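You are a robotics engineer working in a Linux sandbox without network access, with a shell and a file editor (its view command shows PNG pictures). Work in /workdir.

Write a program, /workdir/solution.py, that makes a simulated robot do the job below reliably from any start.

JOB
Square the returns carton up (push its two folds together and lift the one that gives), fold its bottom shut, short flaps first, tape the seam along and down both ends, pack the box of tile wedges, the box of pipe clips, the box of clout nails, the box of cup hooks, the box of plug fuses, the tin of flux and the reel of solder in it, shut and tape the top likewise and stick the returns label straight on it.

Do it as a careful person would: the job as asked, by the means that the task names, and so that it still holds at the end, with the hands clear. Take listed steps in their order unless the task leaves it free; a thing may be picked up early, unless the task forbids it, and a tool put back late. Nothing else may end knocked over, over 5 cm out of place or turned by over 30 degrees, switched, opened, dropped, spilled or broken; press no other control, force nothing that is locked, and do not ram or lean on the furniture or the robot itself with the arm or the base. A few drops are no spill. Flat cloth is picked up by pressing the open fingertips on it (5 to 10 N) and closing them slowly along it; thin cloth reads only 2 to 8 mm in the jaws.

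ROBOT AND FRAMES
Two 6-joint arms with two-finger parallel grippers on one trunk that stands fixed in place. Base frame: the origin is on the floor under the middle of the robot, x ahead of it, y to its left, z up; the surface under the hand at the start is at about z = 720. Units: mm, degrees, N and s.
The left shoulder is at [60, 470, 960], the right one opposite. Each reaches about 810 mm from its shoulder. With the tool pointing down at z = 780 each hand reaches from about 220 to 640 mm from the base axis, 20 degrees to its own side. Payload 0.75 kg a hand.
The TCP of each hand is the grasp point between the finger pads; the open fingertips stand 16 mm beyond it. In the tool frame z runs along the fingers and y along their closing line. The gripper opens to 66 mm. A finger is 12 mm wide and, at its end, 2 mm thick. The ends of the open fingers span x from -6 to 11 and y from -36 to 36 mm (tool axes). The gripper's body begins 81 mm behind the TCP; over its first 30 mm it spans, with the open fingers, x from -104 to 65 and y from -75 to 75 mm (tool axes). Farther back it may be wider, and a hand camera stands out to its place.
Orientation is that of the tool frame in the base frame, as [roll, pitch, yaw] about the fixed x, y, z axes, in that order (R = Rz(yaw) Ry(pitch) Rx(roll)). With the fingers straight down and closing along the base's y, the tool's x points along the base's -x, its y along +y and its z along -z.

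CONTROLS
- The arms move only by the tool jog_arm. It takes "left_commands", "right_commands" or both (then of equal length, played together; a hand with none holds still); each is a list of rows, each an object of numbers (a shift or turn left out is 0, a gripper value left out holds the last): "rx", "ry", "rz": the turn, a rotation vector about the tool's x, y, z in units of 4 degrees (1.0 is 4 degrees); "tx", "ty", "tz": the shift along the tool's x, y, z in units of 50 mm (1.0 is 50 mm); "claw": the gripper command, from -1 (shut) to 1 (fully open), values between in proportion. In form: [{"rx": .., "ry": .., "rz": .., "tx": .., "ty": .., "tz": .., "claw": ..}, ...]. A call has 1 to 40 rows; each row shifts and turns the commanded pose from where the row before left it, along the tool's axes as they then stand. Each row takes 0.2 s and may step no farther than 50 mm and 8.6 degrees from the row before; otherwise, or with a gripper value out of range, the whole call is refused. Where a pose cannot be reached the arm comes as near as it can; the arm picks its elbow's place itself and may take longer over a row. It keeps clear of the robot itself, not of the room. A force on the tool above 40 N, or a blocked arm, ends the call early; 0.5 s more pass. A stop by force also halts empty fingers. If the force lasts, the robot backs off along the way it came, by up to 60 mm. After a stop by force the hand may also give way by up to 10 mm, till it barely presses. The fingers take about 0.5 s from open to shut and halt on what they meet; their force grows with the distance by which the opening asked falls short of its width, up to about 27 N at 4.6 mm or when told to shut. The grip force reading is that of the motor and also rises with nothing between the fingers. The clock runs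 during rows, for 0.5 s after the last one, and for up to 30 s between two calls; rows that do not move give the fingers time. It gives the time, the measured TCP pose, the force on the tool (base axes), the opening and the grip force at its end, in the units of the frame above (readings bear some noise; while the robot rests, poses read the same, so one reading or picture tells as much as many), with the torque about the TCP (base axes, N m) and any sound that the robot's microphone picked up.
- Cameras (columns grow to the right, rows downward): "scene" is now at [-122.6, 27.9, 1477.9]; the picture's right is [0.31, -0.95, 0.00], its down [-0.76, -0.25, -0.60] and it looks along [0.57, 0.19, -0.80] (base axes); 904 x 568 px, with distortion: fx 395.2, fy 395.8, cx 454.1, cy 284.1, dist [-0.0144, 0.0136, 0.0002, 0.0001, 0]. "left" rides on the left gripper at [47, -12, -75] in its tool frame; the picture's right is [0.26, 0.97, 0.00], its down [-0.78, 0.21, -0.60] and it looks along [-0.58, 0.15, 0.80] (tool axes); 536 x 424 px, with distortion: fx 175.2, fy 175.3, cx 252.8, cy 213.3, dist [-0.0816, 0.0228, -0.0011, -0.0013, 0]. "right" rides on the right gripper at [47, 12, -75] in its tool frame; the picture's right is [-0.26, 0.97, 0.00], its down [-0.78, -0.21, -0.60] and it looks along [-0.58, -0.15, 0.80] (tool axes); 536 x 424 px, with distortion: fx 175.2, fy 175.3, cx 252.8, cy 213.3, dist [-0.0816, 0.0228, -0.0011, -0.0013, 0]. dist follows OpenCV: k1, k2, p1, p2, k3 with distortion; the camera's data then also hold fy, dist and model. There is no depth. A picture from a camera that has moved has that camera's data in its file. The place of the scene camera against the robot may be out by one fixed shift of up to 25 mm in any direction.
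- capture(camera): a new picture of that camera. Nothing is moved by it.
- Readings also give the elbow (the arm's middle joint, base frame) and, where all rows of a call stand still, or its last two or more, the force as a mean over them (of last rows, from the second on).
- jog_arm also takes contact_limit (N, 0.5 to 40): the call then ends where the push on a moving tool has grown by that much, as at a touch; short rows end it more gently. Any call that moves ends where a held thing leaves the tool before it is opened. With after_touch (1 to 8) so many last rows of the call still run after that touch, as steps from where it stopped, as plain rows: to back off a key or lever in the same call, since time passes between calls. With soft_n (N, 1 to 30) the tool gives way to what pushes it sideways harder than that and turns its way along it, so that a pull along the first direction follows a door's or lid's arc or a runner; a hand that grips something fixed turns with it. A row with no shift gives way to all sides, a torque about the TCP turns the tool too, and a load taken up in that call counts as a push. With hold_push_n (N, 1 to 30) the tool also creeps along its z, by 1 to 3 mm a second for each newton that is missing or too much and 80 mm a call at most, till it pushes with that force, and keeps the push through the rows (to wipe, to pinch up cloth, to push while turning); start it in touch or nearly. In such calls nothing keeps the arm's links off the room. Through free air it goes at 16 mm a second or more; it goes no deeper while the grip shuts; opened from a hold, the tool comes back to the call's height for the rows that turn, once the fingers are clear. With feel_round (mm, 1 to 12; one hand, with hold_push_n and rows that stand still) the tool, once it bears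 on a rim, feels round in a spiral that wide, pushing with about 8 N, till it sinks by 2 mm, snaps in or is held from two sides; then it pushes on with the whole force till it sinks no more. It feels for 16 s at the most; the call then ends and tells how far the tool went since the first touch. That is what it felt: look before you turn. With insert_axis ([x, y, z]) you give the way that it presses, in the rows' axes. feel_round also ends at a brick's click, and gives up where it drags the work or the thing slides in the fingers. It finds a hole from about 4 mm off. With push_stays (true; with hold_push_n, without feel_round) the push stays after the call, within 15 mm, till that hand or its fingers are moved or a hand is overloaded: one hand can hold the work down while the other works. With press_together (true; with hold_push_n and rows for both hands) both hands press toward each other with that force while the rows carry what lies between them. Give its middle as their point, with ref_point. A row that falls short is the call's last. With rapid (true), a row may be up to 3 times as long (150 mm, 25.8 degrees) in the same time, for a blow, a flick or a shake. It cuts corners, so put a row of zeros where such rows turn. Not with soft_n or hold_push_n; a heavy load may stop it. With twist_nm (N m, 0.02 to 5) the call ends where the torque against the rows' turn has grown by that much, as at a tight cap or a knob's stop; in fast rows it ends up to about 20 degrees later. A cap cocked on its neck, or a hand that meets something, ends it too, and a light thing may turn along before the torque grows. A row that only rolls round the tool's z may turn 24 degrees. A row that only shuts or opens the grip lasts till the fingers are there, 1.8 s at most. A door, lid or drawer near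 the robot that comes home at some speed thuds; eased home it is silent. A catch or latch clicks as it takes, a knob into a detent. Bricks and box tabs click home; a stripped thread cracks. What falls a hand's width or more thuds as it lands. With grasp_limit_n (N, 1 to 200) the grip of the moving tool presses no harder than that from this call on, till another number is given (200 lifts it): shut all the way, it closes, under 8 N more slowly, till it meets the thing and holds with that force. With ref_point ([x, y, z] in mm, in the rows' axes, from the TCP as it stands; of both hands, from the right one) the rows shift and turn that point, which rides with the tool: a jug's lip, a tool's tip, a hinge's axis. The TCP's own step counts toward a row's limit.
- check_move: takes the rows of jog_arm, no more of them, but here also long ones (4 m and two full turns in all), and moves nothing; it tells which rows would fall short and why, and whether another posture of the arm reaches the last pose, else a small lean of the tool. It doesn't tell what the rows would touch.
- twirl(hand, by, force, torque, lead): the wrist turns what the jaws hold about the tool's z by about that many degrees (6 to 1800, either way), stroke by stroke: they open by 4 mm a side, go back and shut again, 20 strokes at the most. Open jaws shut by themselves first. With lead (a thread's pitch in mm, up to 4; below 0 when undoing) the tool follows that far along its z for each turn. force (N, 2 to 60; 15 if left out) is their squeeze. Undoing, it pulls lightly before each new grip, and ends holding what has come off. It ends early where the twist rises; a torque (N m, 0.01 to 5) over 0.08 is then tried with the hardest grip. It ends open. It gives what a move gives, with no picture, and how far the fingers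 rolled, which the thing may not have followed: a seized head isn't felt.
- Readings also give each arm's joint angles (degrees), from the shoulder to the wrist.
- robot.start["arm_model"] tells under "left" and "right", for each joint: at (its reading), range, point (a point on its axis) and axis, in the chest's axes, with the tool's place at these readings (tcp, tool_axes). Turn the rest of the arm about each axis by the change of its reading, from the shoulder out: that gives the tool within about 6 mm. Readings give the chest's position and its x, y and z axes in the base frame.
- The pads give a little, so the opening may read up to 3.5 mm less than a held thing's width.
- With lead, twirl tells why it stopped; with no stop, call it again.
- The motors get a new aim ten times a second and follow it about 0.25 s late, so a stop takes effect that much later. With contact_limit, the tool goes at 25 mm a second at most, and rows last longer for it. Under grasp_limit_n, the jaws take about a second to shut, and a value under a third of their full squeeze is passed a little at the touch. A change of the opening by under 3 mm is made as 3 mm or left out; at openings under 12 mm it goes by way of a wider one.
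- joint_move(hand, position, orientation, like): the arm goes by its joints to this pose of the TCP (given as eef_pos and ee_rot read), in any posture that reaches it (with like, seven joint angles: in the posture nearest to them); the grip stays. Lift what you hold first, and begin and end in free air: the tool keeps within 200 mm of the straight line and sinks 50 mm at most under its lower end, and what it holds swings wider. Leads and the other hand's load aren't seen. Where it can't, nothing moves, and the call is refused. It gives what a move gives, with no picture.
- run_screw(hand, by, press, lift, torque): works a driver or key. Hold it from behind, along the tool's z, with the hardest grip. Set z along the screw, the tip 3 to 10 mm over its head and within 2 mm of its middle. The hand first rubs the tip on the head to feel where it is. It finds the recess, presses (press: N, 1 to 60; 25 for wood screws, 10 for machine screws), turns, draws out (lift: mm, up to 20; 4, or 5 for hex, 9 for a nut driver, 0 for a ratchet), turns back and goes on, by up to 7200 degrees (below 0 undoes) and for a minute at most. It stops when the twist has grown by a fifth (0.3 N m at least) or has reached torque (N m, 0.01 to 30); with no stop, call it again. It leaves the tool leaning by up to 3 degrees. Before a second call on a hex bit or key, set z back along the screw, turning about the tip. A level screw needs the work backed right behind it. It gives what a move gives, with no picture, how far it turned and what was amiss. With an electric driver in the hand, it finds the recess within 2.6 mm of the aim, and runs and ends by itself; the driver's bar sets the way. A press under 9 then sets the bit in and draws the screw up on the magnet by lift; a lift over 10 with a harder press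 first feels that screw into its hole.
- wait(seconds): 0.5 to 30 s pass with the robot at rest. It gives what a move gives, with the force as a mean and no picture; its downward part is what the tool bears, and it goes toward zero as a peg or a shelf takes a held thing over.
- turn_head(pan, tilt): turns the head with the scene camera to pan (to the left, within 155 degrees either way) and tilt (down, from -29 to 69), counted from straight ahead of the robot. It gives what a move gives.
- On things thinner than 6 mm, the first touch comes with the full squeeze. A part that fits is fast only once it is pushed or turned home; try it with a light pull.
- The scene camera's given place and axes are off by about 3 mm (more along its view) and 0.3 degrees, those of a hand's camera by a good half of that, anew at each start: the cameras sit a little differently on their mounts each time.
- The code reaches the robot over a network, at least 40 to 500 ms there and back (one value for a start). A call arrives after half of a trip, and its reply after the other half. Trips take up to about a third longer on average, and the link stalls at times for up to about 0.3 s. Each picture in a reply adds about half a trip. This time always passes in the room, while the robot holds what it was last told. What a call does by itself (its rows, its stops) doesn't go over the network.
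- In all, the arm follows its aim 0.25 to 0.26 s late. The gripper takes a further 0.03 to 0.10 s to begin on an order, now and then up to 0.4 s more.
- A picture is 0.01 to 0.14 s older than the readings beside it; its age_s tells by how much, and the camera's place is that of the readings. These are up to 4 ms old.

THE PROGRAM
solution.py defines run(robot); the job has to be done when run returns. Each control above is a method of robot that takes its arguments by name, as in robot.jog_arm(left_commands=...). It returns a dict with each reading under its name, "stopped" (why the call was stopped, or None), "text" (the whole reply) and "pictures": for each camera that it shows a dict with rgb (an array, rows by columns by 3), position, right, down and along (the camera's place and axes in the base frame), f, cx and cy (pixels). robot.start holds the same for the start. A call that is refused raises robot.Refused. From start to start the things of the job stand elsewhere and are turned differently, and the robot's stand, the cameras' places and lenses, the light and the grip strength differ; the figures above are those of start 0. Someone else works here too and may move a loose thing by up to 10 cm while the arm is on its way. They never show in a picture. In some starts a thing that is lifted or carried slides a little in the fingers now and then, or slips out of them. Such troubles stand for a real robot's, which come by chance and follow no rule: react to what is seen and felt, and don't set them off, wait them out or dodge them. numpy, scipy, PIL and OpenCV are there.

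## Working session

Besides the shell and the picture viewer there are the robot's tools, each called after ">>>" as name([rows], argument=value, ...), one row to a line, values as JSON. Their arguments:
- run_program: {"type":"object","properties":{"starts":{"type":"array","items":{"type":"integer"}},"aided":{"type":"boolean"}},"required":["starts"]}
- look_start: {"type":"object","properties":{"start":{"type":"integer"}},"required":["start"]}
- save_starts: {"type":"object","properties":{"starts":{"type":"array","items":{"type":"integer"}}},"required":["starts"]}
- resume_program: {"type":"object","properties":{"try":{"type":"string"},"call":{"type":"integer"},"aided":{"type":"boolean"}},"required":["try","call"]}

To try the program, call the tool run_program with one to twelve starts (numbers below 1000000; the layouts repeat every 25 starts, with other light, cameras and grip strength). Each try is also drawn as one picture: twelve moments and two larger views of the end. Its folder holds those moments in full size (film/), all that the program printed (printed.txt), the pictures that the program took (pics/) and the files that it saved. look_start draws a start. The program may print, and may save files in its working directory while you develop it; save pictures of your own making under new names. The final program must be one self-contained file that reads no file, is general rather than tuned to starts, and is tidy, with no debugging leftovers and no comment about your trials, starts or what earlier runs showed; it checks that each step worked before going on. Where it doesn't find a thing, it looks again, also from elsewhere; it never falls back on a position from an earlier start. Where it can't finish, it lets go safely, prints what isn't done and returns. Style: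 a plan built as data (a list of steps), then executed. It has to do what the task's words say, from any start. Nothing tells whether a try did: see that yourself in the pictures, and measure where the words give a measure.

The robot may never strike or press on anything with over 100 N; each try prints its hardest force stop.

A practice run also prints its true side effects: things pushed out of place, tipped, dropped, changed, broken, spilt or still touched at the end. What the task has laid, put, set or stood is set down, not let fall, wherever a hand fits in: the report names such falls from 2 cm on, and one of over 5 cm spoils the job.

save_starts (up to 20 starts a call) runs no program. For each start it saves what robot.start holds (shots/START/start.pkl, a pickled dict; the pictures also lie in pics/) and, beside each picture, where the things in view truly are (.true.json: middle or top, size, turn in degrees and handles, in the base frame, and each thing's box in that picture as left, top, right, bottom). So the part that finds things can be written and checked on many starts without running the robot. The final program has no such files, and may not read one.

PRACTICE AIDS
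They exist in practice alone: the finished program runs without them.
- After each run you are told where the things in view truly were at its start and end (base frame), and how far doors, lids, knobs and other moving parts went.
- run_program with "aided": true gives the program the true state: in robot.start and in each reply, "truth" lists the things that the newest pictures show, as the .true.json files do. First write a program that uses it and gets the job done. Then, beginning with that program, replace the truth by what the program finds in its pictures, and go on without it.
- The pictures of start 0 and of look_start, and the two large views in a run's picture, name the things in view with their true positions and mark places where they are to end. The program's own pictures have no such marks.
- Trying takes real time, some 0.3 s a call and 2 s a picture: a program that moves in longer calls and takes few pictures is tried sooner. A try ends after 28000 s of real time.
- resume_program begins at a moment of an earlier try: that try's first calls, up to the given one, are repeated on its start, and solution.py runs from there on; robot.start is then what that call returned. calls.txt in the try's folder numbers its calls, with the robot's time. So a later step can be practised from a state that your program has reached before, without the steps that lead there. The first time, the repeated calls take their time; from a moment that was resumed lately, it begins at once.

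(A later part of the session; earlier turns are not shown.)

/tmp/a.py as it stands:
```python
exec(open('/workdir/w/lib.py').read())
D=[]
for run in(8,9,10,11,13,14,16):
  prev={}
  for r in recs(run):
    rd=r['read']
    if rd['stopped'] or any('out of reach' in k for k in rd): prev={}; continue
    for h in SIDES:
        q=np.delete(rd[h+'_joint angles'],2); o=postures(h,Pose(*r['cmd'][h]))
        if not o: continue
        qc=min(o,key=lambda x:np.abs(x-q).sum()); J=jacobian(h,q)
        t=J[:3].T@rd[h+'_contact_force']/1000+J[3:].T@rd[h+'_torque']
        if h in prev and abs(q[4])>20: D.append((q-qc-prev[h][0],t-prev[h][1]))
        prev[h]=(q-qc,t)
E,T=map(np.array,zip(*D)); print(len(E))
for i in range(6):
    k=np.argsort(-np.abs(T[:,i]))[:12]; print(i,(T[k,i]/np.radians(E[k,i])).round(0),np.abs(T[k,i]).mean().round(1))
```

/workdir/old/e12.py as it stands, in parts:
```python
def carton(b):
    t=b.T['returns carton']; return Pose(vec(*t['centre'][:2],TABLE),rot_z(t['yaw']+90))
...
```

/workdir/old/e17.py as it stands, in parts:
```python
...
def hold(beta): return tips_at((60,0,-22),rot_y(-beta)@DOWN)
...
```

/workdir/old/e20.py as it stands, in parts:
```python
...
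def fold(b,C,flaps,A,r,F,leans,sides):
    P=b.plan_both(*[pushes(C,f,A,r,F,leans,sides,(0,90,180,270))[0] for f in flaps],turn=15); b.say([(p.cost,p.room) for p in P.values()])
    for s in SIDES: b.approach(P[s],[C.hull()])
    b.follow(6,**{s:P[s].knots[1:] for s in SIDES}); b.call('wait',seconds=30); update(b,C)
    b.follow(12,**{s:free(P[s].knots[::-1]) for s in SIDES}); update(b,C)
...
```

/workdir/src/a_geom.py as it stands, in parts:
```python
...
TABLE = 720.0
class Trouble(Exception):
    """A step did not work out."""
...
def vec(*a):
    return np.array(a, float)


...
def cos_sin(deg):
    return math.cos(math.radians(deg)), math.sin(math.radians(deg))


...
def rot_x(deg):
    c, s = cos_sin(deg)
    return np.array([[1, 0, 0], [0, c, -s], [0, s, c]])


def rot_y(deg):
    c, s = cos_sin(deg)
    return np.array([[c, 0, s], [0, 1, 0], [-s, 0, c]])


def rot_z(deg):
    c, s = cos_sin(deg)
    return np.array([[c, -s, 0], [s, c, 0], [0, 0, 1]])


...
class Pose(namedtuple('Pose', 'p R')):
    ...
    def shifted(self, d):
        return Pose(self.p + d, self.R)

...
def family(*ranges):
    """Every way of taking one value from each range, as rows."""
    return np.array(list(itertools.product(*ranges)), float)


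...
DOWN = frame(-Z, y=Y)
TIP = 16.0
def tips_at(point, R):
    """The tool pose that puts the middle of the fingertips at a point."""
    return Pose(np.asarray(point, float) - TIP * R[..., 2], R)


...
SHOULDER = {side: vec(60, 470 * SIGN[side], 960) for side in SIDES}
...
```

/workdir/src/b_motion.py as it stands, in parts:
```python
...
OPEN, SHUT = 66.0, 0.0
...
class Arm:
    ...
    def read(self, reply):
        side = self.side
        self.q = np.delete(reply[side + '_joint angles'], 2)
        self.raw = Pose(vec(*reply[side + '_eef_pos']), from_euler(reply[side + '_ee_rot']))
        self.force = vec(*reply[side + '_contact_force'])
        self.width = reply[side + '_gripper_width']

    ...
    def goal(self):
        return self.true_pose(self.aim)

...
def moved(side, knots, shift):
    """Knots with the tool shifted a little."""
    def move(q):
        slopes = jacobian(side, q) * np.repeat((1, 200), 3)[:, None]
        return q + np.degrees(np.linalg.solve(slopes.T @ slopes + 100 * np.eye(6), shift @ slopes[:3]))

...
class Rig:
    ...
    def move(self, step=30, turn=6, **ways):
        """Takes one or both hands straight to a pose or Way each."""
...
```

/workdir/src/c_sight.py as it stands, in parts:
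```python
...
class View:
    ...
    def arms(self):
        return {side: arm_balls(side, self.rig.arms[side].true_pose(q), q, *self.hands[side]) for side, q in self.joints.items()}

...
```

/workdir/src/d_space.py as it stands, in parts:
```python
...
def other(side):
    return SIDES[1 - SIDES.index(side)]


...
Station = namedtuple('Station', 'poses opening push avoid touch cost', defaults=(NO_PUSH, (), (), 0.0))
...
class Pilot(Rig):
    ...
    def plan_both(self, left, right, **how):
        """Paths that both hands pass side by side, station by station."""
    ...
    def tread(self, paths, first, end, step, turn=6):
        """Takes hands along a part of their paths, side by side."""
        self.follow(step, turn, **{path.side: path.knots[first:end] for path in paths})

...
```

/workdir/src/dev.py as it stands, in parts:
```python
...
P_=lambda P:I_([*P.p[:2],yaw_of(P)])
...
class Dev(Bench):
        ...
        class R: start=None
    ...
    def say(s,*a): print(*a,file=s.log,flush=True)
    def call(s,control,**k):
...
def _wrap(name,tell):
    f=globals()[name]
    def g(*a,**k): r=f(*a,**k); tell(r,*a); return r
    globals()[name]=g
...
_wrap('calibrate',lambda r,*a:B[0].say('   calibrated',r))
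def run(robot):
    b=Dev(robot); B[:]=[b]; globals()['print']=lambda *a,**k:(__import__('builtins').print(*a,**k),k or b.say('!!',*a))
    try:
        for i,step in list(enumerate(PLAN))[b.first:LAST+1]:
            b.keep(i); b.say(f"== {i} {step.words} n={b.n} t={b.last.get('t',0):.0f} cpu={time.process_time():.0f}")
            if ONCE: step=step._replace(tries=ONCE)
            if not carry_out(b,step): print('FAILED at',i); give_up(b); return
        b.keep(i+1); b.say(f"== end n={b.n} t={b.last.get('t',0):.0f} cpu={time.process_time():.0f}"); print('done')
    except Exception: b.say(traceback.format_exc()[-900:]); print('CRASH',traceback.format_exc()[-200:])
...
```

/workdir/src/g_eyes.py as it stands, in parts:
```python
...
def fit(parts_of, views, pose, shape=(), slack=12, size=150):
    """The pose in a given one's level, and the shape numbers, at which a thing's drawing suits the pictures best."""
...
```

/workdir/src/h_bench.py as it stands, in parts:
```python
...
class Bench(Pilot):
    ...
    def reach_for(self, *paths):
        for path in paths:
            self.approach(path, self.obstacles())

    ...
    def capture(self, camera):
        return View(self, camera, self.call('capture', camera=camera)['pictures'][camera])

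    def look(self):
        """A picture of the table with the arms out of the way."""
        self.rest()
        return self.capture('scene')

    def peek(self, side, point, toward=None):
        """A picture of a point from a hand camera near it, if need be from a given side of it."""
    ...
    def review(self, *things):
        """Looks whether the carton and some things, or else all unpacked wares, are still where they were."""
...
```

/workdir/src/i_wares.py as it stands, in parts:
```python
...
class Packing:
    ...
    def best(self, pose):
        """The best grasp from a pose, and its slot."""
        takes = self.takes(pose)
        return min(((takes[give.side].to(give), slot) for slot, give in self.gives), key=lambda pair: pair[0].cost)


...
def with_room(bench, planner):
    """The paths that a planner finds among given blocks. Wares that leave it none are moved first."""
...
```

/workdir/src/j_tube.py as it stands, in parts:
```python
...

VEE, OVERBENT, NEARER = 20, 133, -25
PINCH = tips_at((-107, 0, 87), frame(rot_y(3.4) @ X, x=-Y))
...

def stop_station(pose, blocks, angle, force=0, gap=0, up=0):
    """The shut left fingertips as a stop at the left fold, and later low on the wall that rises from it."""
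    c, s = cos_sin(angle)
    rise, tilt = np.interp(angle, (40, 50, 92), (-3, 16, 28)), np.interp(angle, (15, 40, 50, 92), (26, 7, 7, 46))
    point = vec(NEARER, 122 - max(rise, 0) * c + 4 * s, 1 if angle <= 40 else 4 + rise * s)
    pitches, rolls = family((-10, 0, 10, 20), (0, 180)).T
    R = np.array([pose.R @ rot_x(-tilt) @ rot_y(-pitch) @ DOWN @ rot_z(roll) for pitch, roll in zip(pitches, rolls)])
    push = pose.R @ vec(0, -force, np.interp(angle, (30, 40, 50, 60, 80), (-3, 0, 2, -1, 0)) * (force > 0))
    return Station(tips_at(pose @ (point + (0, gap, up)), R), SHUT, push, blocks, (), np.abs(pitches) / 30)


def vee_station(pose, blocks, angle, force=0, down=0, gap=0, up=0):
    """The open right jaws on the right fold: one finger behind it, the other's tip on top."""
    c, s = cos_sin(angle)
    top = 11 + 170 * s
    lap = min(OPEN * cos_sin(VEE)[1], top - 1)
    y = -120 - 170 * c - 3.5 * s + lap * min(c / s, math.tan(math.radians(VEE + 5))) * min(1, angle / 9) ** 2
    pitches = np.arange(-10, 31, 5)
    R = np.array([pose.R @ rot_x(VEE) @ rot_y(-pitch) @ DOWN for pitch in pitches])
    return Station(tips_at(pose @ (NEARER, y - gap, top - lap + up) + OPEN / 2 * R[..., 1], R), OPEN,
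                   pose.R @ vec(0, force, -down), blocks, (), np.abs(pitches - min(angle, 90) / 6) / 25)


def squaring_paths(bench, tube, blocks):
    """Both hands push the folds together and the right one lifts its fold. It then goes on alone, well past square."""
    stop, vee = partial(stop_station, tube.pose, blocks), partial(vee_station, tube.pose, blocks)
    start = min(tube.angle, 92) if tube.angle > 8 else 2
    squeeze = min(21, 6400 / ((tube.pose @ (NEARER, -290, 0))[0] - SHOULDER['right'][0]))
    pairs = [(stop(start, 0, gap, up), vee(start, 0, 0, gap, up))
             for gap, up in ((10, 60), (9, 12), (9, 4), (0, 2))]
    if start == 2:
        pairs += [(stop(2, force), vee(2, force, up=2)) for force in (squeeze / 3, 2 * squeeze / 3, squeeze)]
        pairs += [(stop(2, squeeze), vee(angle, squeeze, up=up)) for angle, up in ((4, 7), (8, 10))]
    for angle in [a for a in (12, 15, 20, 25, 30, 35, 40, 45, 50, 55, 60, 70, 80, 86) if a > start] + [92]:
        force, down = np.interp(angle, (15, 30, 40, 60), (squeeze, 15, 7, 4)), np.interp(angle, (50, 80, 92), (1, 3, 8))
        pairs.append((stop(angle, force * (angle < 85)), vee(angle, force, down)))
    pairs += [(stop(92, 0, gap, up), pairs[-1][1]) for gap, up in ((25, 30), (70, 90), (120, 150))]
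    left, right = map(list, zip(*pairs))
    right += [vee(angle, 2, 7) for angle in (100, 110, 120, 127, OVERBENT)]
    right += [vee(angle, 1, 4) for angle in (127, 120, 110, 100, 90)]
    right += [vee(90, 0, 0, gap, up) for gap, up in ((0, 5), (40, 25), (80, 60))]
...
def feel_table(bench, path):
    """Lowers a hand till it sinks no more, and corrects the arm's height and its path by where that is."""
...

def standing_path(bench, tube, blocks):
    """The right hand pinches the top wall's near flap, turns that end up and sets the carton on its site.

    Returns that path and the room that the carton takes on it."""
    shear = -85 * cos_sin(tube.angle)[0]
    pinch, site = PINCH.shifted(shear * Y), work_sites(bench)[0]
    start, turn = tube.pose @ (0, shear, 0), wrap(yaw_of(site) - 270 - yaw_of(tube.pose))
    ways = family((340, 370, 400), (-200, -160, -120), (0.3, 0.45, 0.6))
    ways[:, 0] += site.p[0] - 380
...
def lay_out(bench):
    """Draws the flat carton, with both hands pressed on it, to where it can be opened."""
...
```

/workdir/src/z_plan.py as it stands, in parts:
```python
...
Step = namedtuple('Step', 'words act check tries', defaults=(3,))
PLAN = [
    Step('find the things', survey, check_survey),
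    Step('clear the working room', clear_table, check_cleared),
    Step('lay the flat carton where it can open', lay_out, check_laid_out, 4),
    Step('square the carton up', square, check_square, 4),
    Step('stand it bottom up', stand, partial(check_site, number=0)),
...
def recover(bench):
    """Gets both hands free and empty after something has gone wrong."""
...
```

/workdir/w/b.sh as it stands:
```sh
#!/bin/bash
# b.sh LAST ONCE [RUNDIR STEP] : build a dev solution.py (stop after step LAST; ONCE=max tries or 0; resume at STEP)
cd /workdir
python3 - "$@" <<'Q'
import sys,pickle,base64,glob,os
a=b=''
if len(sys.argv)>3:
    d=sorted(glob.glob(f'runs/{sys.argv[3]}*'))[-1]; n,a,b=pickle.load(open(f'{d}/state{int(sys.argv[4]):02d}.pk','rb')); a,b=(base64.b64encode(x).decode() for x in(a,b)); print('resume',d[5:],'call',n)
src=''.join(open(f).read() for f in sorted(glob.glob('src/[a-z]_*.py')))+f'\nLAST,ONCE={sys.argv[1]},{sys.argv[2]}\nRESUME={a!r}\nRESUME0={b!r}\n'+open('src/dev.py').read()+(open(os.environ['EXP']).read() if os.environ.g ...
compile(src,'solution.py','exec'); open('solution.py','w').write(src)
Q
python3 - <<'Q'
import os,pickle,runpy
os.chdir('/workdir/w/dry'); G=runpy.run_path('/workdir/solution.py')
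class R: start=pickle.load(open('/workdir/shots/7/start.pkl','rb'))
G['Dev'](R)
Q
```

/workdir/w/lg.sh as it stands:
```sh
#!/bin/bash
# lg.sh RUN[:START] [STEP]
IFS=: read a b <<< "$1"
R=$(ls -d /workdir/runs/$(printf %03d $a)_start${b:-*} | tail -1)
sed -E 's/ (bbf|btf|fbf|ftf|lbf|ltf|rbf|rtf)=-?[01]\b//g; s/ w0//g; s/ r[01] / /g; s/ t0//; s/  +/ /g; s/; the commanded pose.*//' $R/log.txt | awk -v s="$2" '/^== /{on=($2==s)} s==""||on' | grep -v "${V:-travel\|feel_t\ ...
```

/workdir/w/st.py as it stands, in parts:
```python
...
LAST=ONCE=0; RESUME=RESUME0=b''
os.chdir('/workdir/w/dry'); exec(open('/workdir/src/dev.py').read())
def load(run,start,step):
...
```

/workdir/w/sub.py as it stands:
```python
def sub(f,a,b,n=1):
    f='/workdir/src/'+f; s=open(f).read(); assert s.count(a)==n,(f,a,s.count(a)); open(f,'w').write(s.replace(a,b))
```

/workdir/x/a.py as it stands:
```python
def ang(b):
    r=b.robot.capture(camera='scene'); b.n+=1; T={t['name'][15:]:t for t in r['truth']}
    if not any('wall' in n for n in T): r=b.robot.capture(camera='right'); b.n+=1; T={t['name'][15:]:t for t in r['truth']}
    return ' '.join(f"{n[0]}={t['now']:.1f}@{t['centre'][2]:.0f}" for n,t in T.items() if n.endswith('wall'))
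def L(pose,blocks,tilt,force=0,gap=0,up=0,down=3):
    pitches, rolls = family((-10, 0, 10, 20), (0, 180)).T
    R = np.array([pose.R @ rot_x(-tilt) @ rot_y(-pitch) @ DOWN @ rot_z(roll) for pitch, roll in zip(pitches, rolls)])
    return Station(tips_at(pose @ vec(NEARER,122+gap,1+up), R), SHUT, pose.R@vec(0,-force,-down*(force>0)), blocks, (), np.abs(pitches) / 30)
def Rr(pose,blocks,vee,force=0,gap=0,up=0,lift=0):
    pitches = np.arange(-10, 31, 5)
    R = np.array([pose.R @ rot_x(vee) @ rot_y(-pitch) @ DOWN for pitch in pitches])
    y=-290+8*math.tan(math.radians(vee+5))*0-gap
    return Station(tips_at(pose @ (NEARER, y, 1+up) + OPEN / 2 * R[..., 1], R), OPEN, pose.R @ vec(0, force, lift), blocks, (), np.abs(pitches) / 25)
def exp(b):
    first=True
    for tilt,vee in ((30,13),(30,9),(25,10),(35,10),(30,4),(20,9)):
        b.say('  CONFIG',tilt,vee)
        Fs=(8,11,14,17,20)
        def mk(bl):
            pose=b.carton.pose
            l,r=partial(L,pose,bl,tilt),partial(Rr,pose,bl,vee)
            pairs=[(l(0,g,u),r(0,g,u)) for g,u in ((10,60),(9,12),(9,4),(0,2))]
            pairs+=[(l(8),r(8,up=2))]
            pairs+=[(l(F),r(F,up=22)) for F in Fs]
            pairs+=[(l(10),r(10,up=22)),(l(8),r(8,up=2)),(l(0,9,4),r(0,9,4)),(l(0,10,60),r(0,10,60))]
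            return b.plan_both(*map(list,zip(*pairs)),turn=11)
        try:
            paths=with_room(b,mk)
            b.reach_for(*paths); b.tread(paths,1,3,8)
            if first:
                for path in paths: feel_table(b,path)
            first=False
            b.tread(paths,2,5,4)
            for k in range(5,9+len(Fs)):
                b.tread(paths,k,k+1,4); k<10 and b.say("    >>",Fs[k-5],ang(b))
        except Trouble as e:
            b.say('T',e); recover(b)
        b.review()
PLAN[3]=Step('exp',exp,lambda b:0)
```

View /workdir/w/m.jpg

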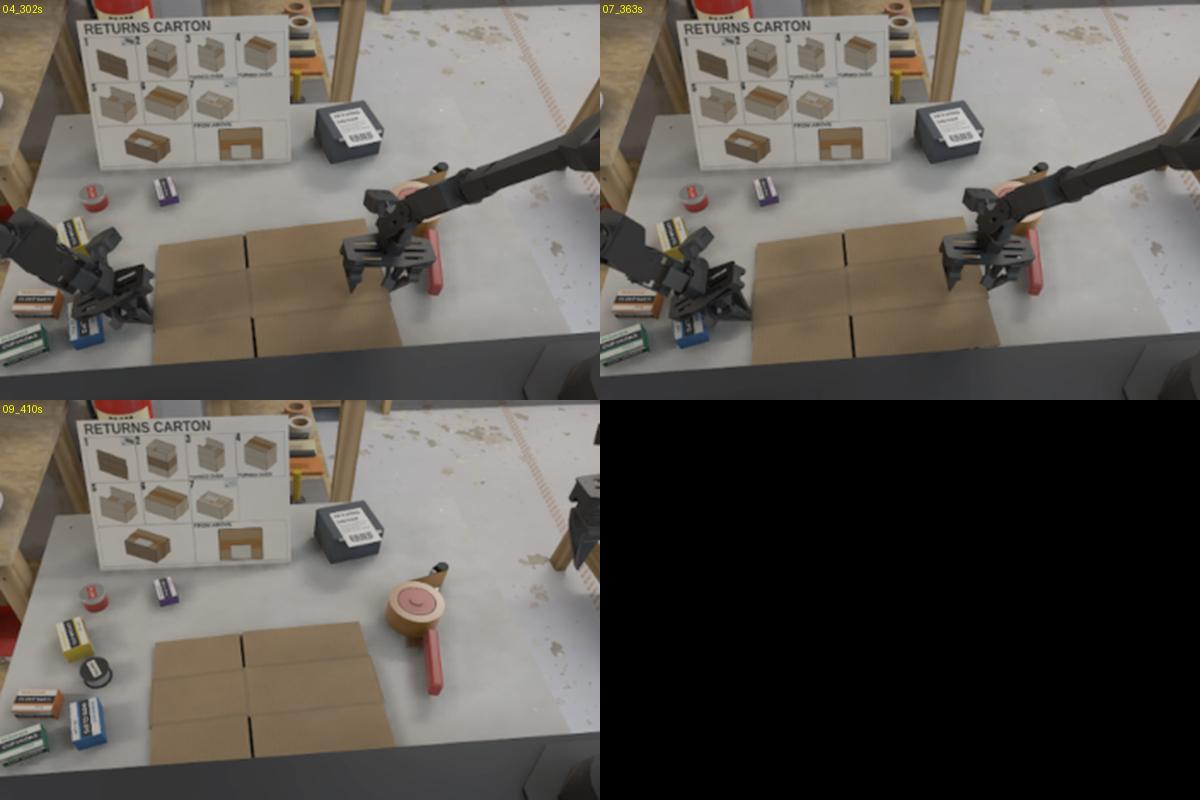

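```bash
cd /workdir; python3 - <<'E'
s=open('x/a.py').read()
a=s.index('def exp(b):')
s=s[:a]+'''def exp(b):
    first=True
    for hl,hr in ((3,10),(1,10),(3,8),(3,12),(5,10),(3,6)):
        b.say('  CONFIG',hl,hr)
        Fs=(7,10,13,16,19)
        def mk(bl):
            pose=b.carton.pose
            l=lambda f,g=0,u=hl-1:L(pose,bl,32,f,g,u,0)
            r=lambda f,g=0,u=0,lift=0:Rr(pose,bl,20,f,g,(u or hr-1)+lift)
            pairs=[(l(0,g,u),r(0,g,u)) for g,u in ((10,60),(9,12),(9,4))]+[(l(0,9),r(0,9)),(l(0),r(0))]
            pairs+=[(l(6),r(6))]
            pairs+=[(l(F),r(F,lift=20)) for F in Fs]
            pairs+=[(l(8),r(8,lift=20)),(l(6),r(6)),(l(0,9),r(0,9)),(l(0,10,60),r(0,10,60))]
            return b.plan_both(*map(list,zip(*pairs)),turn=11)
        try:
            paths=with_room(b,mk)
            b.reach_for(*paths); b.tread(paths,1,3,8)
            if first:
                for path in paths: feel_table(b,path)
            first=False
            b.tread(paths,1,6,4)
            tip=lambda:[np.round((a.pose@family((-6,11),(y,),(TIP,)))[:,2]-TABLE,1) for a,y in ((b.left,2*np.sign(-b.left.pose.R[1,1])),(b.right,-33))]
            b.say('   tips',*tip())
            for k in range(6,6+len(Fs)):
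                b.tread(paths,k,k+1,4); a=ang(b); b.say("    >>",Fs[k-6],a)
                if 'l=2.' not in a: break
            b.tread(paths,-4,None,6)
        except Trouble as e:
            b.say('T',e); recover(b)
        b.review()
PLAN[3]=Step('exp',exp,lambda b:0)
'''
open('x/a.py','w').write(s)
E
grep -n "def tips_at" -A4 src/a_geom.py; EXP=x/a.py w/b.sh 3 1 085_start121 3
```

```text
155:def tips_at(point, R):
156-    """The tool pose that puts the middle of the fingertips at a point."""
157-    return Pose(np.asarray(point, float) - TIP * R[..., 2], R)
158-
159-
resume 085_start121 call 79
```

>>> resume_program(try="085_start121", call=79, aided=true)

```text
start 121: the program ran to its end; ended at 421 s after 91 calls; force stops 0; side effects: none; picture: runs/090_start121/film.png
truly, at the start (base frame, mm): returns carton middle [307.0, -8.0, 722.0], turned -81.0 degrees; box of tile wedges middle [490.0, 319.0, 738.0], turned 22.0 degrees; returns carton inside top [263.0, -15.0, 808.0], turned -81.0 degrees; box of pipe clips middle [307.0, 271.0, 737.0], turned -166.0 degrees; box of clout nails middle [350.0, 359.0, 736.0], turned -95.0 degrees; box of cup hooks middle [274.0, 368.0, 734.0], turned -71.0 degrees; box of plug fuses middle [610.0, 153.0, 731.0], turned 16.0 degrees; tin of flux middle [597.0, 298.0, 737.0], turned -162.0 degrees; reel of solder middle [485.0, 209.0, 734.0], turned 25.0 degrees; returns label middle [711.0, -259.0, 795.0], turned -77.0 degrees; returns carton left wall middle [301.0, 27.0, 729.0], turned to 2.0 degrees (shut 90.0, open 0.0); returns carton back wall middle [334.0, -176.0, 732.0], turned to 178.0 degrees (shut 90.0, open 0.0); returns carton front bottom flap middle [214.0, -23.0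, 722.0], turned to 0.0 degrees (shut 90.0, open 0.0); returns carton left bottom flap middle [212.0, 12.0, 729.0], turned to 0.0 degrees (shut 90.0, open 0.0); returns carton back bottom flap middle [242.0, -191.0, 732.0], turned to 0.0 degrees (shut 90.0, open 0.0); returns carton left top flap middle [390.0, 41.0, 729.0], turned to 0.0 degrees (shut 90.0, open 0.0)
truly, at the end (base frame, mm): returns carton middle [333.0, 23.0, 722.0], turned -84.0 degrees; box of tile wedges middle [490.0, 319.0, 738.0], turned 22.0 degrees; returns carton inside top [289.0, 18.0, 808.0], turned -84.0 degrees; box of pipe clips middle [307.0, 271.0, 737.0], turned -166.0 degrees; box of clout nails middle [350.0, 359.0, 736.0], turned -95.0 degrees; box of cup hooks middle [274.0, 368.0, 734.0], turned -71.0 degrees; box of plug fuses middle [610.0, 153.0, 731.0], turned 16.0 degrees; tin of flux middle [597.0, 298.0, 737.0], turned -162.0 degrees; reel of solder middle [411.0, 269.0, 734.0], turned 30.0 degrees; returns label middle [711.0, -259.0, 795.0], turned -77.0 degrees; red tape gun middle [468.0, -349.0, 749.0], turned -12.0 degrees; returns carton right bottom flap middle [264.0, -190.0, 725.0], turned to 0.0 degrees (shut 90.0, open 0.0); returns carton right wall middle [354.0, -181.0, 725.0], turned to 2.0 degrees (shut 90.0, open 0.0)
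truly, parts that move: returns carton left wall turns from 90 (shut) to 0 (open) degrees: 2 at the start, 2 to 9 on the way, 2 at the end; returns carton back wall turns from 90 (shut) to 0 (open) degrees: 178 at the start, 171 to 178 on the way, 178 at the end; returns carton front bottom flap turns from 90 (shut) to 0 (open) degrees: 0 at the start, 0 to 0.1 on the way, 0.1 at the end; returns carton left bottom flap turns from 90 (shut) to 0 (open) degrees: 0 at the start, 0 to 0 on the way, 0 at the end; returns carton back bottom flap turns from 90 (shut) to 0 (open) degrees: 0 at the start, 0 to 0 on the way, 0 at the end; returns carton left top flap turns from 90 (shut) to 0 (open) degrees: 0 at the start, 0 to 0 on the way, 0 at the end; returns carton right wall turns from 90 (shut) to 0 (open) degrees: 2 at the start, 2 to 9 on the way, 2 at the end; returns carton front top flap turns from 90 (shut) to 0 (open) degrees: 0 at the start, 0 to 0 on the way, 0 at the end
done
```

```bash
cd /workdir; V='feel_t\|back_out\|grip [LR]\|^ \[[0-9]*[slr]\]$\|convey\|travel.*[0-9]$' w/lg.sh 90 3 | awk '/>>/{print p, $0; p=""; next} /exp L/{p=$0; next} {print}' | sed -E 's/ w66//; s/ [rb]=[^ ]*//g' | grep -v '^ \[' 
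```

```text
== 3 exp n=79 t=246 cpu=0
 CONFIG 3 10
 felt left [-1.4 1.7 -1.3]
 felt right [ 1.4 -1.6 -3. ]
 tips [4.1 4.2] [12. 12.]
91 exp L 311,163,737 e -2,-1,1 F -2,9,3 R 314,-231,776 e 0,0,0 F 1,-7,-3  >> 7 l=2.0@732
93 exp L 312,162,738 e -1,-2,1 F -2,11,2 R 315,-231,777 e 1,1,1 F 1,-9,-4  >> 10 l=4.5@735
 carton 338,33,0 -> 340,34,0 0 q0.93
 CONFIG 1 10
 tips [1.9 2. ] [11.6 11.6]
103 exp L 314,164,735 e -1,-1,0 F -2,6,4 R 316,-230,776 e 0,0,0 F 0,-4,-4  >> 7 l=2.0@733
105 exp L 314,164,735 e -1,-1,0 F -2,12,4 R 317,-230,777 e 0,1,1 F 1,-8,-3  >> 10 l=2.0@733
107 exp L 315,163,735 e 0,-1,0 F -3,14,3 R 318,-229,778 e 2,1,1 F 3,-10,-3  >> 13 l=9.0@739
 carton 340,34,0 -> 341,35,1 0 q0.93
 CONFIG 3 8
 tips [2.1 2.1] [8.6 8.6]
117 exp L 314,165,735 e -1,0,-2 F -1,8,1 R 320,-229,775 e 0,1,0 F 2,-6,-4  >> 7 l=2.0@732
119 exp L 314,165,735 e 0,0,-2 F -2,9,1 R 320,-228,775 e 0,2,1 F 2,-9,-2  >> 10 l=4.4@735
 carton 341,35,1 -> 342,37,1 0 q0.93
 CONFIG 3 12
 tips [3.5 3.5] [14.2 14.2]
129 exp L 310,160,737 e -5,-7,1 F -1,1,1 R 318,-218,781 e -4,10,3 r2 F 1,2,-3  >> 7 l=2.0@729
131 exp L 308,156,738 e -7,-10,1 F -2,1,1 R 317,-216,782 e -5,12,4 r2 F 0,0,-2  >> 10 l=2.0@729
133 exp L 306,152,739 e -9,-14,2 r2 F -1,1,2 R 315,-212,783 e -7,16,5 r3 F 0,0,-3  >> 13 l=2.0@730
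135 exp L 304,149,740 e -11,-17,3 r3 F -2,2,2 R 312,-209,784 e -10,20,5 r3 F 0,0,-3  >> 16 l=2.0@730
137 exp L 301,144,741 e -13,-22,4 r3 F -2,0,1 R 312,-205,785 e -10,23,7 r4 F -1,0,-2  >> 19 l=2.0@731
 carton 342,37,1 -> 336,17,5 0 q0.93
 CONFIG 5 10
 tips [4.9 4.9] [11. 10.9]
147 exp L 297,144,737 e -3,0,-1 F -1,7,2 R 335,-247,778 e 0,2,1 F 3,-3,-4  >> 7 l=2.0@733
149 exp L 299,144,737 e -1,0,-1 F -1,9,-1 R 334,-247,778 e -1,2,1 F 4,-6,-3  >> 10 l=2.2@733
151 exp L 298,144,737 e -2,0,-2 F -1,10,0 R 334,-246,778 e -1,2,2 F 4,-8,-2  >> 13 l=4.9@735
 carton 336,17,5 -> 336,18,5 0 q0.93
 CONFIG 3 6
 tips [3.2 3.2] [8.3 9.6]
161 exp L 299,145,737 e -1,0,1 F -2,5,2 R 335,-246,773 e 2,2,1 F 5,-2,-2  >> 7 l=2.0@732
163 exp L 299,145,737 e -1,0,1 F -3,8,3 R 335,-246,774 e 2,2,2 F 5,-5,-3  >> 10 l=2.4@733
165 exp L 300,145,738 e -1,-1,1 F -2,11,5 R 334,-245,774 e 0,3,1 F 2,-8,-3  >> 13 l=7.9@737
 carton 336,18,5 -> 332,18,5 0 q0.93
```

```bash
cd /workdir
python3 - <<'E'
exec(open('/workdir/w/sub.py').read())
s=open('/workdir/src/j_tube.py').read()
a=s.index('def stop_station'); b=s.index('def standing_path')
new='''def stop_station(pose, blocks, angle, force=0, gap=0, up=0):
    """The shut left fingertips as a stop at the left fold, and later low on the wall that rises from it."""
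    c, s = cos_sin(angle)
    rise, tilt = np.interp(angle, (40, 50, 92), (-3, 16, 28)), np.interp(angle, (12, 40, 50, 92), (28, 7, 7, 46))
    point = vec(NEARER, 122 - max(rise, 0) * c + 4 * s, np.interp(angle, (8, 15), (2, 1)) if angle <= 40 else 4 + rise * s)
    pitches, rolls = family((-10, 0, 10, 20), (0, 180)).T
    R = np.array([pose.R @ rot_x(-tilt) @ rot_y(-pitch) @ DOWN @ rot_z(roll) for pitch, roll in zip(pitches, rolls)])
    push = pose.R @ vec(0, -force, np.interp(angle, (8, 15, 30, 40, 50, 60, 80), (0, -3, -3, 0, 2, -1, 0)) * (force > 0))
    return Station(tips_at(pose @ (point + (0, gap, up)), R), SHUT, push, blocks, (), np.abs(pitches) / 30)


def outer_finger(pose, blocks, angle, y, z, push):
    """The open right jaws, leaning over the carton, with the outer finger's tip at a place beside the right fold."""
    pitches = np.arange(-10, 31, 5)
    R = np.array([pose.R @ rot_x(VEE) @ rot_y(-pitch) @ DOWN for pitch in pitches])
    return Station(tips_at(pose @ (NEARER, y, z) + OPEN / 2 * R[..., 1], R), OPEN, pose.R @ push, blocks, (),
                   np.abs(pitches - min(angle, 90) / 6) / 25)


def poke_station(pose, blocks, angle, force=0, gap=0, up=0):
    """The outer finger's tip on the edge of the right fold, level with its crease, where a push opens it best."""
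    c, s = cos_sin(angle)
    return outer_finger(pose, blocks, 0, -120 - 170 * c - 2 * s - gap, 2 + 170 * s + up, force * Y)


def vee_station(pose, blocks, angle, force=0, down=0, gap=0, up=0):
    """The jaws astride the right fold: the outer finger behind it, the other's tip on top."""
    c, s = cos_sin(angle)
    lap = OPEN * cos_sin(VEE)[1]
    y = -120 - 170 * c - 3.5 * s + lap * min(c / s, math.tan(math.radians(VEE + 5))) * min(1, angle / 15)
    return outer_finger(pose, blocks, angle, y - gap, 11 + 170 * s - lap + up, vec(0, force, -down))


def squaring_paths(bench, tube, blocks):
    """Both hands push the folds together and the right one lifts its fold. It then goes on alone, well past square.

    A flat carton is first opened a little by the fingertips and let down again, so that its creases have given."""
    stop, poke, vee = (partial(station, tube.pose, blocks) for station in (stop_station, poke_station, vee_station))
    start = np.clip(tube.angle, FLAT, 92)
    squeeze = min(20, 6400 / ((tube.pose @ (NEARER, -290, 0))[0] - SHOULDER['right'][0]))
    if start > FLAT:
        pairs = [(stop(start, 0, gap, up), vee(start, 0, 0, gap, up)) for gap, up in ((10, 60), (9, 12), (9, 4))]
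    else:
        pairs = [(stop(2, 0, gap, up), poke(2, 0, gap, up - 6)) for gap, up in ((10, 60), (9, 12), (9, 3))]
        pairs += [(stop(2, force, gap), poke(angle, force, gap)) for angle, force, gap in
                  ((2, 0, 9), (2, 0, 0), (2, squeeze, 0), (8, squeeze, 0), (18, squeeze, 0), (30, squeeze, 0),
                   (20, 6, 0), (FLAT, 4, 0), (FLAT, 0, 0))]
        pairs += [(stop(2), poke(FLAT, 0, 12)), (stop(2), vee(FLAT, 0, 0, 14))]
    pairs.append((stop(start), vee(start)))
    for angle in [a for a in (12, 15, 20, 25, 30, 35, 40, 45, 50, 55, 60, 70, 80, 86) if a > start] + [92]:
        force, down = np.interp(angle, (12, 20, 30, 40, 60), (10, 16, 15, 7, 4)), np.interp(angle, (50, 80, 92), (1, 3, 8))
        pairs.append((stop(angle, force * (angle < 85)), vee(angle, force, down)))
    pairs += [(stop(92, 0, gap, up), pairs[-1][1]) for gap, up in ((25, 30), (70, 90), (120, 150))]
    left, right = map(list, zip(*pairs))
    right += [vee(angle, 2, 7) for angle in (100, 110, 120, 127, OVERBENT)]
    right += [vee(angle, 1, 4) for angle in (127, 120, 110, 100, 90)]
    right += [vee(90, 0, 0, gap, up) for gap, up in ((0, 5), (40, 25), (80, 60))]
    return bench.plan_both(left, right, turn=11)


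def feel_table(bench, path):
    """Lowers a hand till it sinks no more, and corrects the arm's height and its path by where that is."""
    arm = bench.arms[path.side]
    for _ in range(7):
        height = arm.pose.p[2]
        bench.move(**{path.side: arm.goal.shifted(-2.5 * Z)})
        if arm.force[2] > 12 or arm.pose.p[2] > height - 0.7 and arm.pose.p[2] > arm.goal.p[2] + 2:
            break
    half = arm.width / 2 + 2
    error = np.clip((arm.pose @ family((-6, 11), (-half, half), (TIP,)))[:, 2].min() - TABLE, -6, 6)
    arm.base[2] -= error
    path.knots[:] = moved(path.side, path.knots, error * Z)


def crack(bench, paths):
    """Opens the flat carton a little and lets it down. Where it gives, the hands come nearer to each other."""
    def span():
        return bench.carton.pose.R[:, 1] @ (bench.left.pose.p - bench.right.pose.p)

    for path in paths:
        feel_table(bench, path)
    bench.tread(paths, 2, 6, 4)
    flat = span()
    bench.tread(paths, 6, 9, 4)
    gave = span() < flat - 15
    bench.tread(paths, 9, 14, 7)
    if not gave:
        raise Trouble('the folds have not given')


def sight_tube(bench):
    """Finds the lying carton's pose and angle. Once it has opened, it takes a picture from its side to tell them apart."""
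    tube, views = bench.carton, [bench.look()]
    while True:
        seen = max((fit(tube_parts, views, tube.pose.shifted(y * Y), (angle,), size=130)
                    for angle, y in family((2, 35, 65, 92), (0, -40, 40))), key=lambda f: f.weight)
        tube.pose, tube.angle = seen.pose, abs(seen.shape[0])
        if tube.angle <= FLAT or len(views) > 1:
            return
        views.append(bench.peek('left', tube.pose @ (0, 150, 60), tube.pose.R[:, 1]))


def square(bench):
    sight_tube(bench)
    if bench.carton.angle <= FLAT:
        lay_out(bench)
    bench.review()
    left, right = paths = with_room(bench, lambda blocks: squaring_paths(bench, bench.carton, blocks))
    bench.reach_for(*paths)
    bench.tread(paths, 1, 3, 8)
    if bench.carton.angle <= FLAT:
        crack(bench, paths)
    bench.tread(paths, 14 if bench.carton.angle <= FLAT else 3, len(left.knots) - 3, 8, 3)
    if bench.left.pose.p[2] < bench.left.goal.p[2] - 8:
        bench.move(8, left=bench.left.pose.shifted(bench.carton.pose.R @ (0, 25, 0)))
    bench.tread([left], -3, None, 14)
    if bench.right.pose.p[2] < bench.right.goal.p[2] - 4 and bench.right.force[2] < 3:
        raise Trouble('the right hand has lost the fold')
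    bench.tread([right], len(left.knots), -8, 10)
    bench.call('wait', seconds=10)
    bench.tread([right], -8, None, 10)
    bench.carton.angle = 92


def check_square(bench):
    sight_tube(bench)
    if abs(bench.carton.angle - 90) > 7:
        raise Trouble('the carton is not square')


'''
open('/workdir/src/j_tube.py','w').write(s[:a]+new+s[b:])
sub('j_tube.py','VEE, OVERBENT, NEARER = 20, 133, -25','VEE, FLAT, OVERBENT, NEARER = 20, 8, 133, -25')
E
cat > x/a.py <<'E'
def ang(b):
    r=b.robot.capture(camera='scene'); b.n+=1; T={t['name'][15:]:t for t in r['truth']}
    if not any('wall' in n for n in T): r=b.robot.capture(camera='right'); b.n+=1; T={t['name'][15:]:t for t in r['truth']}
    return ' '.join(f"{n[0]}={t['now']:.1f}@{t['centre'][2]:.0f}" for n,t in T.items() if n.endswith('wall'))
_tread=Dev.tread
def tread(s,paths,first,end,step,turn=6):
    if len(paths)==2 and first in(6,9,14) and sys._getframe(1).f_code.co_name in('crack','square'):
        for k in range(first,min(end,21)): _tread(s,paths,k,k+1,step,turn); s.say('   >>',k,ang(s))
        if end>21: _tread(s,paths,21,end,step,turn)
    else: _tread(s,paths,first,end,step,turn)
Dev.tread=tread
E
python3 - <<'E'
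s=open('/workdir/src/dev.py').read()
s=s.replace("def run(robot):\n    b=Dev","_wrap('sight_tube',lambda r,b:b.say('   tube',P_(b.carton.pose),'%.0f'%b.carton.angle))\ndef run(robot):\n    b=Dev")
open('/workdir/src/dev.py','w').write(s)
E
EXP=x/a.py w/b.sh 3 1 085_start121 3
```

```text
resume 085_start121 call 79
```

>>> resume_program(try="085_start121", call=79, aided=true)

```text
start 121: the program ran to its end; ended at 333 s after 55 calls; force stops 0; side effects: none; picture: runs/091_start121/film.png
truly, at the start (base frame, mm): returns carton middle [307.0, -8.0, 722.0], turned -81.0 degrees; box of tile wedges middle [490.0, 319.0, 738.0], turned 22.0 degrees; returns carton inside top [263.0, -15.0, 808.0], turned -81.0 degrees; box of pipe clips middle [307.0, 271.0, 737.0], turned -166.0 degrees; box of clout nails middle [350.0, 359.0, 736.0], turned -95.0 degrees; box of cup hooks middle [274.0, 368.0, 734.0], turned -71.0 degrees; box of plug fuses middle [610.0, 153.0, 731.0], turned 16.0 degrees; tin of flux middle [597.0, 298.0, 737.0], turned -162.0 degrees; reel of solder middle [485.0, 209.0, 734.0], turned 25.0 degrees; returns label middle [711.0, -259.0, 795.0], turned -77.0 degrees; returns carton left wall middle [301.0, 27.0, 729.0], turned to 2.0 degrees (shut 90.0, open 0.0); returns carton back wall middle [334.0, -176.0, 732.0], turned to 178.0 degrees (shut 90.0, open 0.0); returns carton front bottom flap middle [214.0, -23.0, 722.0], turned to 0.0 degrees (shut 90.0, open 0.0); returns carton left bottom flap middle [212.0, 12.0, 729.0], turned to 0.0 degrees (shut 90.0, open 0.0); returns carton back bottom flap middle [242.0, -191.0, 732.0], turned to 0.0 degrees (shut 90.0, open 0.0); returns carton left top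 flap middle [390.0, 41.0, 729.0], turned to 0.0 degrees (shut 90.0, open 0.0)
truly, at the end (base frame, mm): returns carton middle [336.0, 34.0, 722.0], turned -89.0 degrees; box of tile wedges middle [490.0, 319.0, 738.0], turned 22.0 degrees; box of pipe clips middle [307.0, 271.0, 737.0], turned -166.0 degrees; box of clout nails middle [350.0, 359.0, 736.0], turned -95.0 degrees; box of cup hooks middle [274.0, 368.0, 734.0], turned -71.0 degrees; box of plug fuses middle [610.0, 153.0, 731.0], turned 16.0 degrees; tin of flux middle [597.0, 298.0, 737.0], turned -162.0 degrees; reel of solder middle [411.0, 269.0, 734.0], turned 30.0 degrees; returns label middle [711.0, -259.0, 795.0], turned -77.0 degrees; returns carton left wall middle [333.0, 160.0, 808.0], turned to 93.0 degrees (shut 90.0, open 0.0); returns carton left bottom flap middle [243.0, 158.0, 808.0], turned to 0.0 degrees (shut 90.0, open 0.0); returns carton left top flap middle [423.0, 163.0, 808.0], turned to 0.0 degrees (shut 90.0, open 0.0); returns carton back wall middle [336.0, 43.0, 895.0], turned to 87.0 degrees (shut 90.0, open 0.0); returns carton back bottom flap middle [242.0, 41.0, 895.0], turned to 0.0 degrees (shut 90.0, open 0.0); returns carton back top flap middle [430.0, 45.0, 895.0], turned to 0.0 degrees (shut 90.0, open 0.0); returns carton front bottom flap middle [242.0, 32.0, 722.0], turned to 0.1 degrees (shut 90.0, open 0.0)
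truly, parts that move: returns carton left wall turns from 90 (shut) to 0 (open) degrees: 2 at the start, 2 to 93 on the way, 93 at the end; returns carton back wall turns from 90 (shut) to 0 (open) degrees: 178 at the start, 45 to 178 on the way, 87 at the end; returns carton front bottom flap turns from 90 (shut) to 0 (open) degrees: 0 at the start, 0 to 0.1 on the way, 0.1 at the end; returns carton left bottom flap turns from 90 (shut) to 0 (open) degrees: 0 at the start, 0 to 0 on the way, 0 at the end; returns carton back bottom flap turns from 90 (shut) to 0 (open) degrees: 0 at the start, 0 to 0 on the way, 0 at the end; returns carton left top flap turns from 90 (shut) to 0 (open) degrees: 0 at the start, 0 to 0 on the way, 0 at the end; returns carton right wall turns from 90 (shut) to 0 (open) degrees: 2 at the start, 2 to 135 on the way, 93 at the end; returns carton front top flap turns from 90 (shut) to 0 (open) degrees: 0 at the start, 0 to 0 on the way, 0 at the end
done
```

```bash
cd /workdir; V='back_out\|grip [LR]\|^ \[[0-9]*[slr]\]$\|convey\|travel.*[0-9]$' w/lg.sh 91 3 | awk '/>>/{print p, $0; p=""; next} /tread L/{if(p)print p; p=$0; next} {if(p)print p; p=""; print}' | sed -E 's/ w66//'
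```

```text
== 3 square the carton up n=79 t=246 cpu=0
 [80s] C 338,38,722 y-89 rw=2
 tube 336,34,0 0
 [81s] C 338,38,722 y-89 rw=2
 carton 336,34,0 -> 338,34,0 0 q0.93
 [82s] C 338,38,722 y-89 rw=2
 carton 338,34,0 -> 338,33,0 0 q0.93
86 square L 310,173,739 e -2,2,-1 F -1,1,3 R 314,-239,751 e 0,1,0 F 1,0,2
87 feel_table L 311,173,736 e -2,1,-1 F -1,2,2
88 feel_table L 311,172,736 e -1,1,2 F -5,7,10
89 feel_table L 311,173,736 e -1,1,4 F -11,16,25
 felt left [-1.4 1.7 -1.4]
90 feel_table R 313,-240,750 e -1,1,1 F 0,0,2
91 feel_table R 313,-240,748 e 0,1,2 F -4,-4,11
92 feel_table R 314,-240,748 e 0,1,4 r2 F -7,-8,24
 felt right [ 1.4 -1.6 -2.7]
93 crack L 311,162,736 e -1,-1,0 F -3,22,1 R 313,-231,756 e 0,1,1 F -1,-21,1
94 crack L 312,162,736 e -1,0,0 F -2,20,1 R 315,-230,772 e 1,0,0 F 1,-18,-2
  >> 6 r=8.0@734 l=8.0@737 b=172.0@749
96 crack L 312,162,736 e 0,-1,0 F -2,20,1 R 316,-223,803 e 2,1,2 F 1,-17,0
  >> 7 r=18.3@749 l=18.3@752 b=161.7@779
98 crack L 312,162,736 e 0,-1,0 F -1,21,0 R 318,-206,841 e 4,4,7 F 0,-16,6
  >> 8 r=32.4@768 l=32.4@771 b=147.6@817
100 crack L 314,162,737 e 1,0,0 F -1,7,1 R 316,-221,807 e 3,1,1 F 1,-6,4
  >> 9 r=19.7@751 l=19.7@754 b=160.3@783
102 crack L 313,162,736 e 1,0,0 F -1,5,2 R 317,-230,774 e 3,1,2 F 1,-3,3
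  >> 10 r=7.9@733 l=7.9@737 b=172.1@749
104 crack L 313,162,736 e 1,-1,0 F 0,1,2 R 316,-231,772 e 2,0,0 F 0,0,2
  >> 11 r=7.5@733 l=7.5@737 b=172.5@748
106 crack L 313,162,736 e 1,-1,0 F 1,0,1 R 315,-242,772 e 2,1,0 F 3,3,-3
  >> 12 r=7.4@733 l=7.4@737 b=172.6@748
108 crack L 313,162,736 e 1,-1,0 F 0,1,1 R 314,-241,758 e 0,-2,0 F 0,-2,2
  >> 13 r=7.4@733 l=7.4@737 b=172.6@748
110 square L 313,162,736 e 1,-1,0 F 0,1,2 R 313,-227,758 e 0,-2,0 F -2,-2,2
  >> 14 r=7.4@733 b=172.6@748 l=7.4@737
112 square L 312,163,735 e 0,0,0 F -1,11,4 R 314,-223,770 e 0,-3,0 F -1,-13,-2
  >> 15 r=11.7@739 b=168.3@760 l=11.7@743
114 square L 312,163,735 e 0,0,0 F -3,13,9 R 316,-220,779 e 2,-4,0 F 0,-18,1
  >> 16 r=14.5@743 l=14.5@747 b=165.5@768
116 square L 312,162,735 e 0,0,-1 F -3,16,4 R 318,-211,799 e 6,1,6 r2 F 3,-13,4
  >> 17 r=23.4@756 l=23.5@759 b=156.6@793
118 square L 311,162,736 e -1,0,0 F -3,14,-2 R 317,-206,811 e 5,1,5 F 1,-13,3
  >> 18 r=28.3@762 l=28.3@766 b=151.7@806
120 square L 312,161,737 e 0,0,0 F -3,16,0 R 317,-197,825 e 5,3,5 F 0,-14,3
  >> 19 r=33.8@769 l=33.8@773 b=146.2@820
122 square L 312,160,737 e -1,0,0 F -2,12,2 R 315,-190,837 e 3,2,4 F 0,-8,1
  >> 20 r=38.8@776 l=38.8@779 b=141.2@832
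124 square L 312,174,762 e 0,3,-1 F 0,1,1 R 309,-60,902 e 0,0,-2 F 1,-4,7
125 square L 309,292,912 e -3,0,-1 F 0,0,-3
126 square R 304,31,853 e -4,0,-6 F -2,-4,4
128 square R 309,-145,964 e 0,0,0 F 2,4,-1
 [131s] C 336,34,722 y-89 lw=93
 tube 332,28,0 93
```

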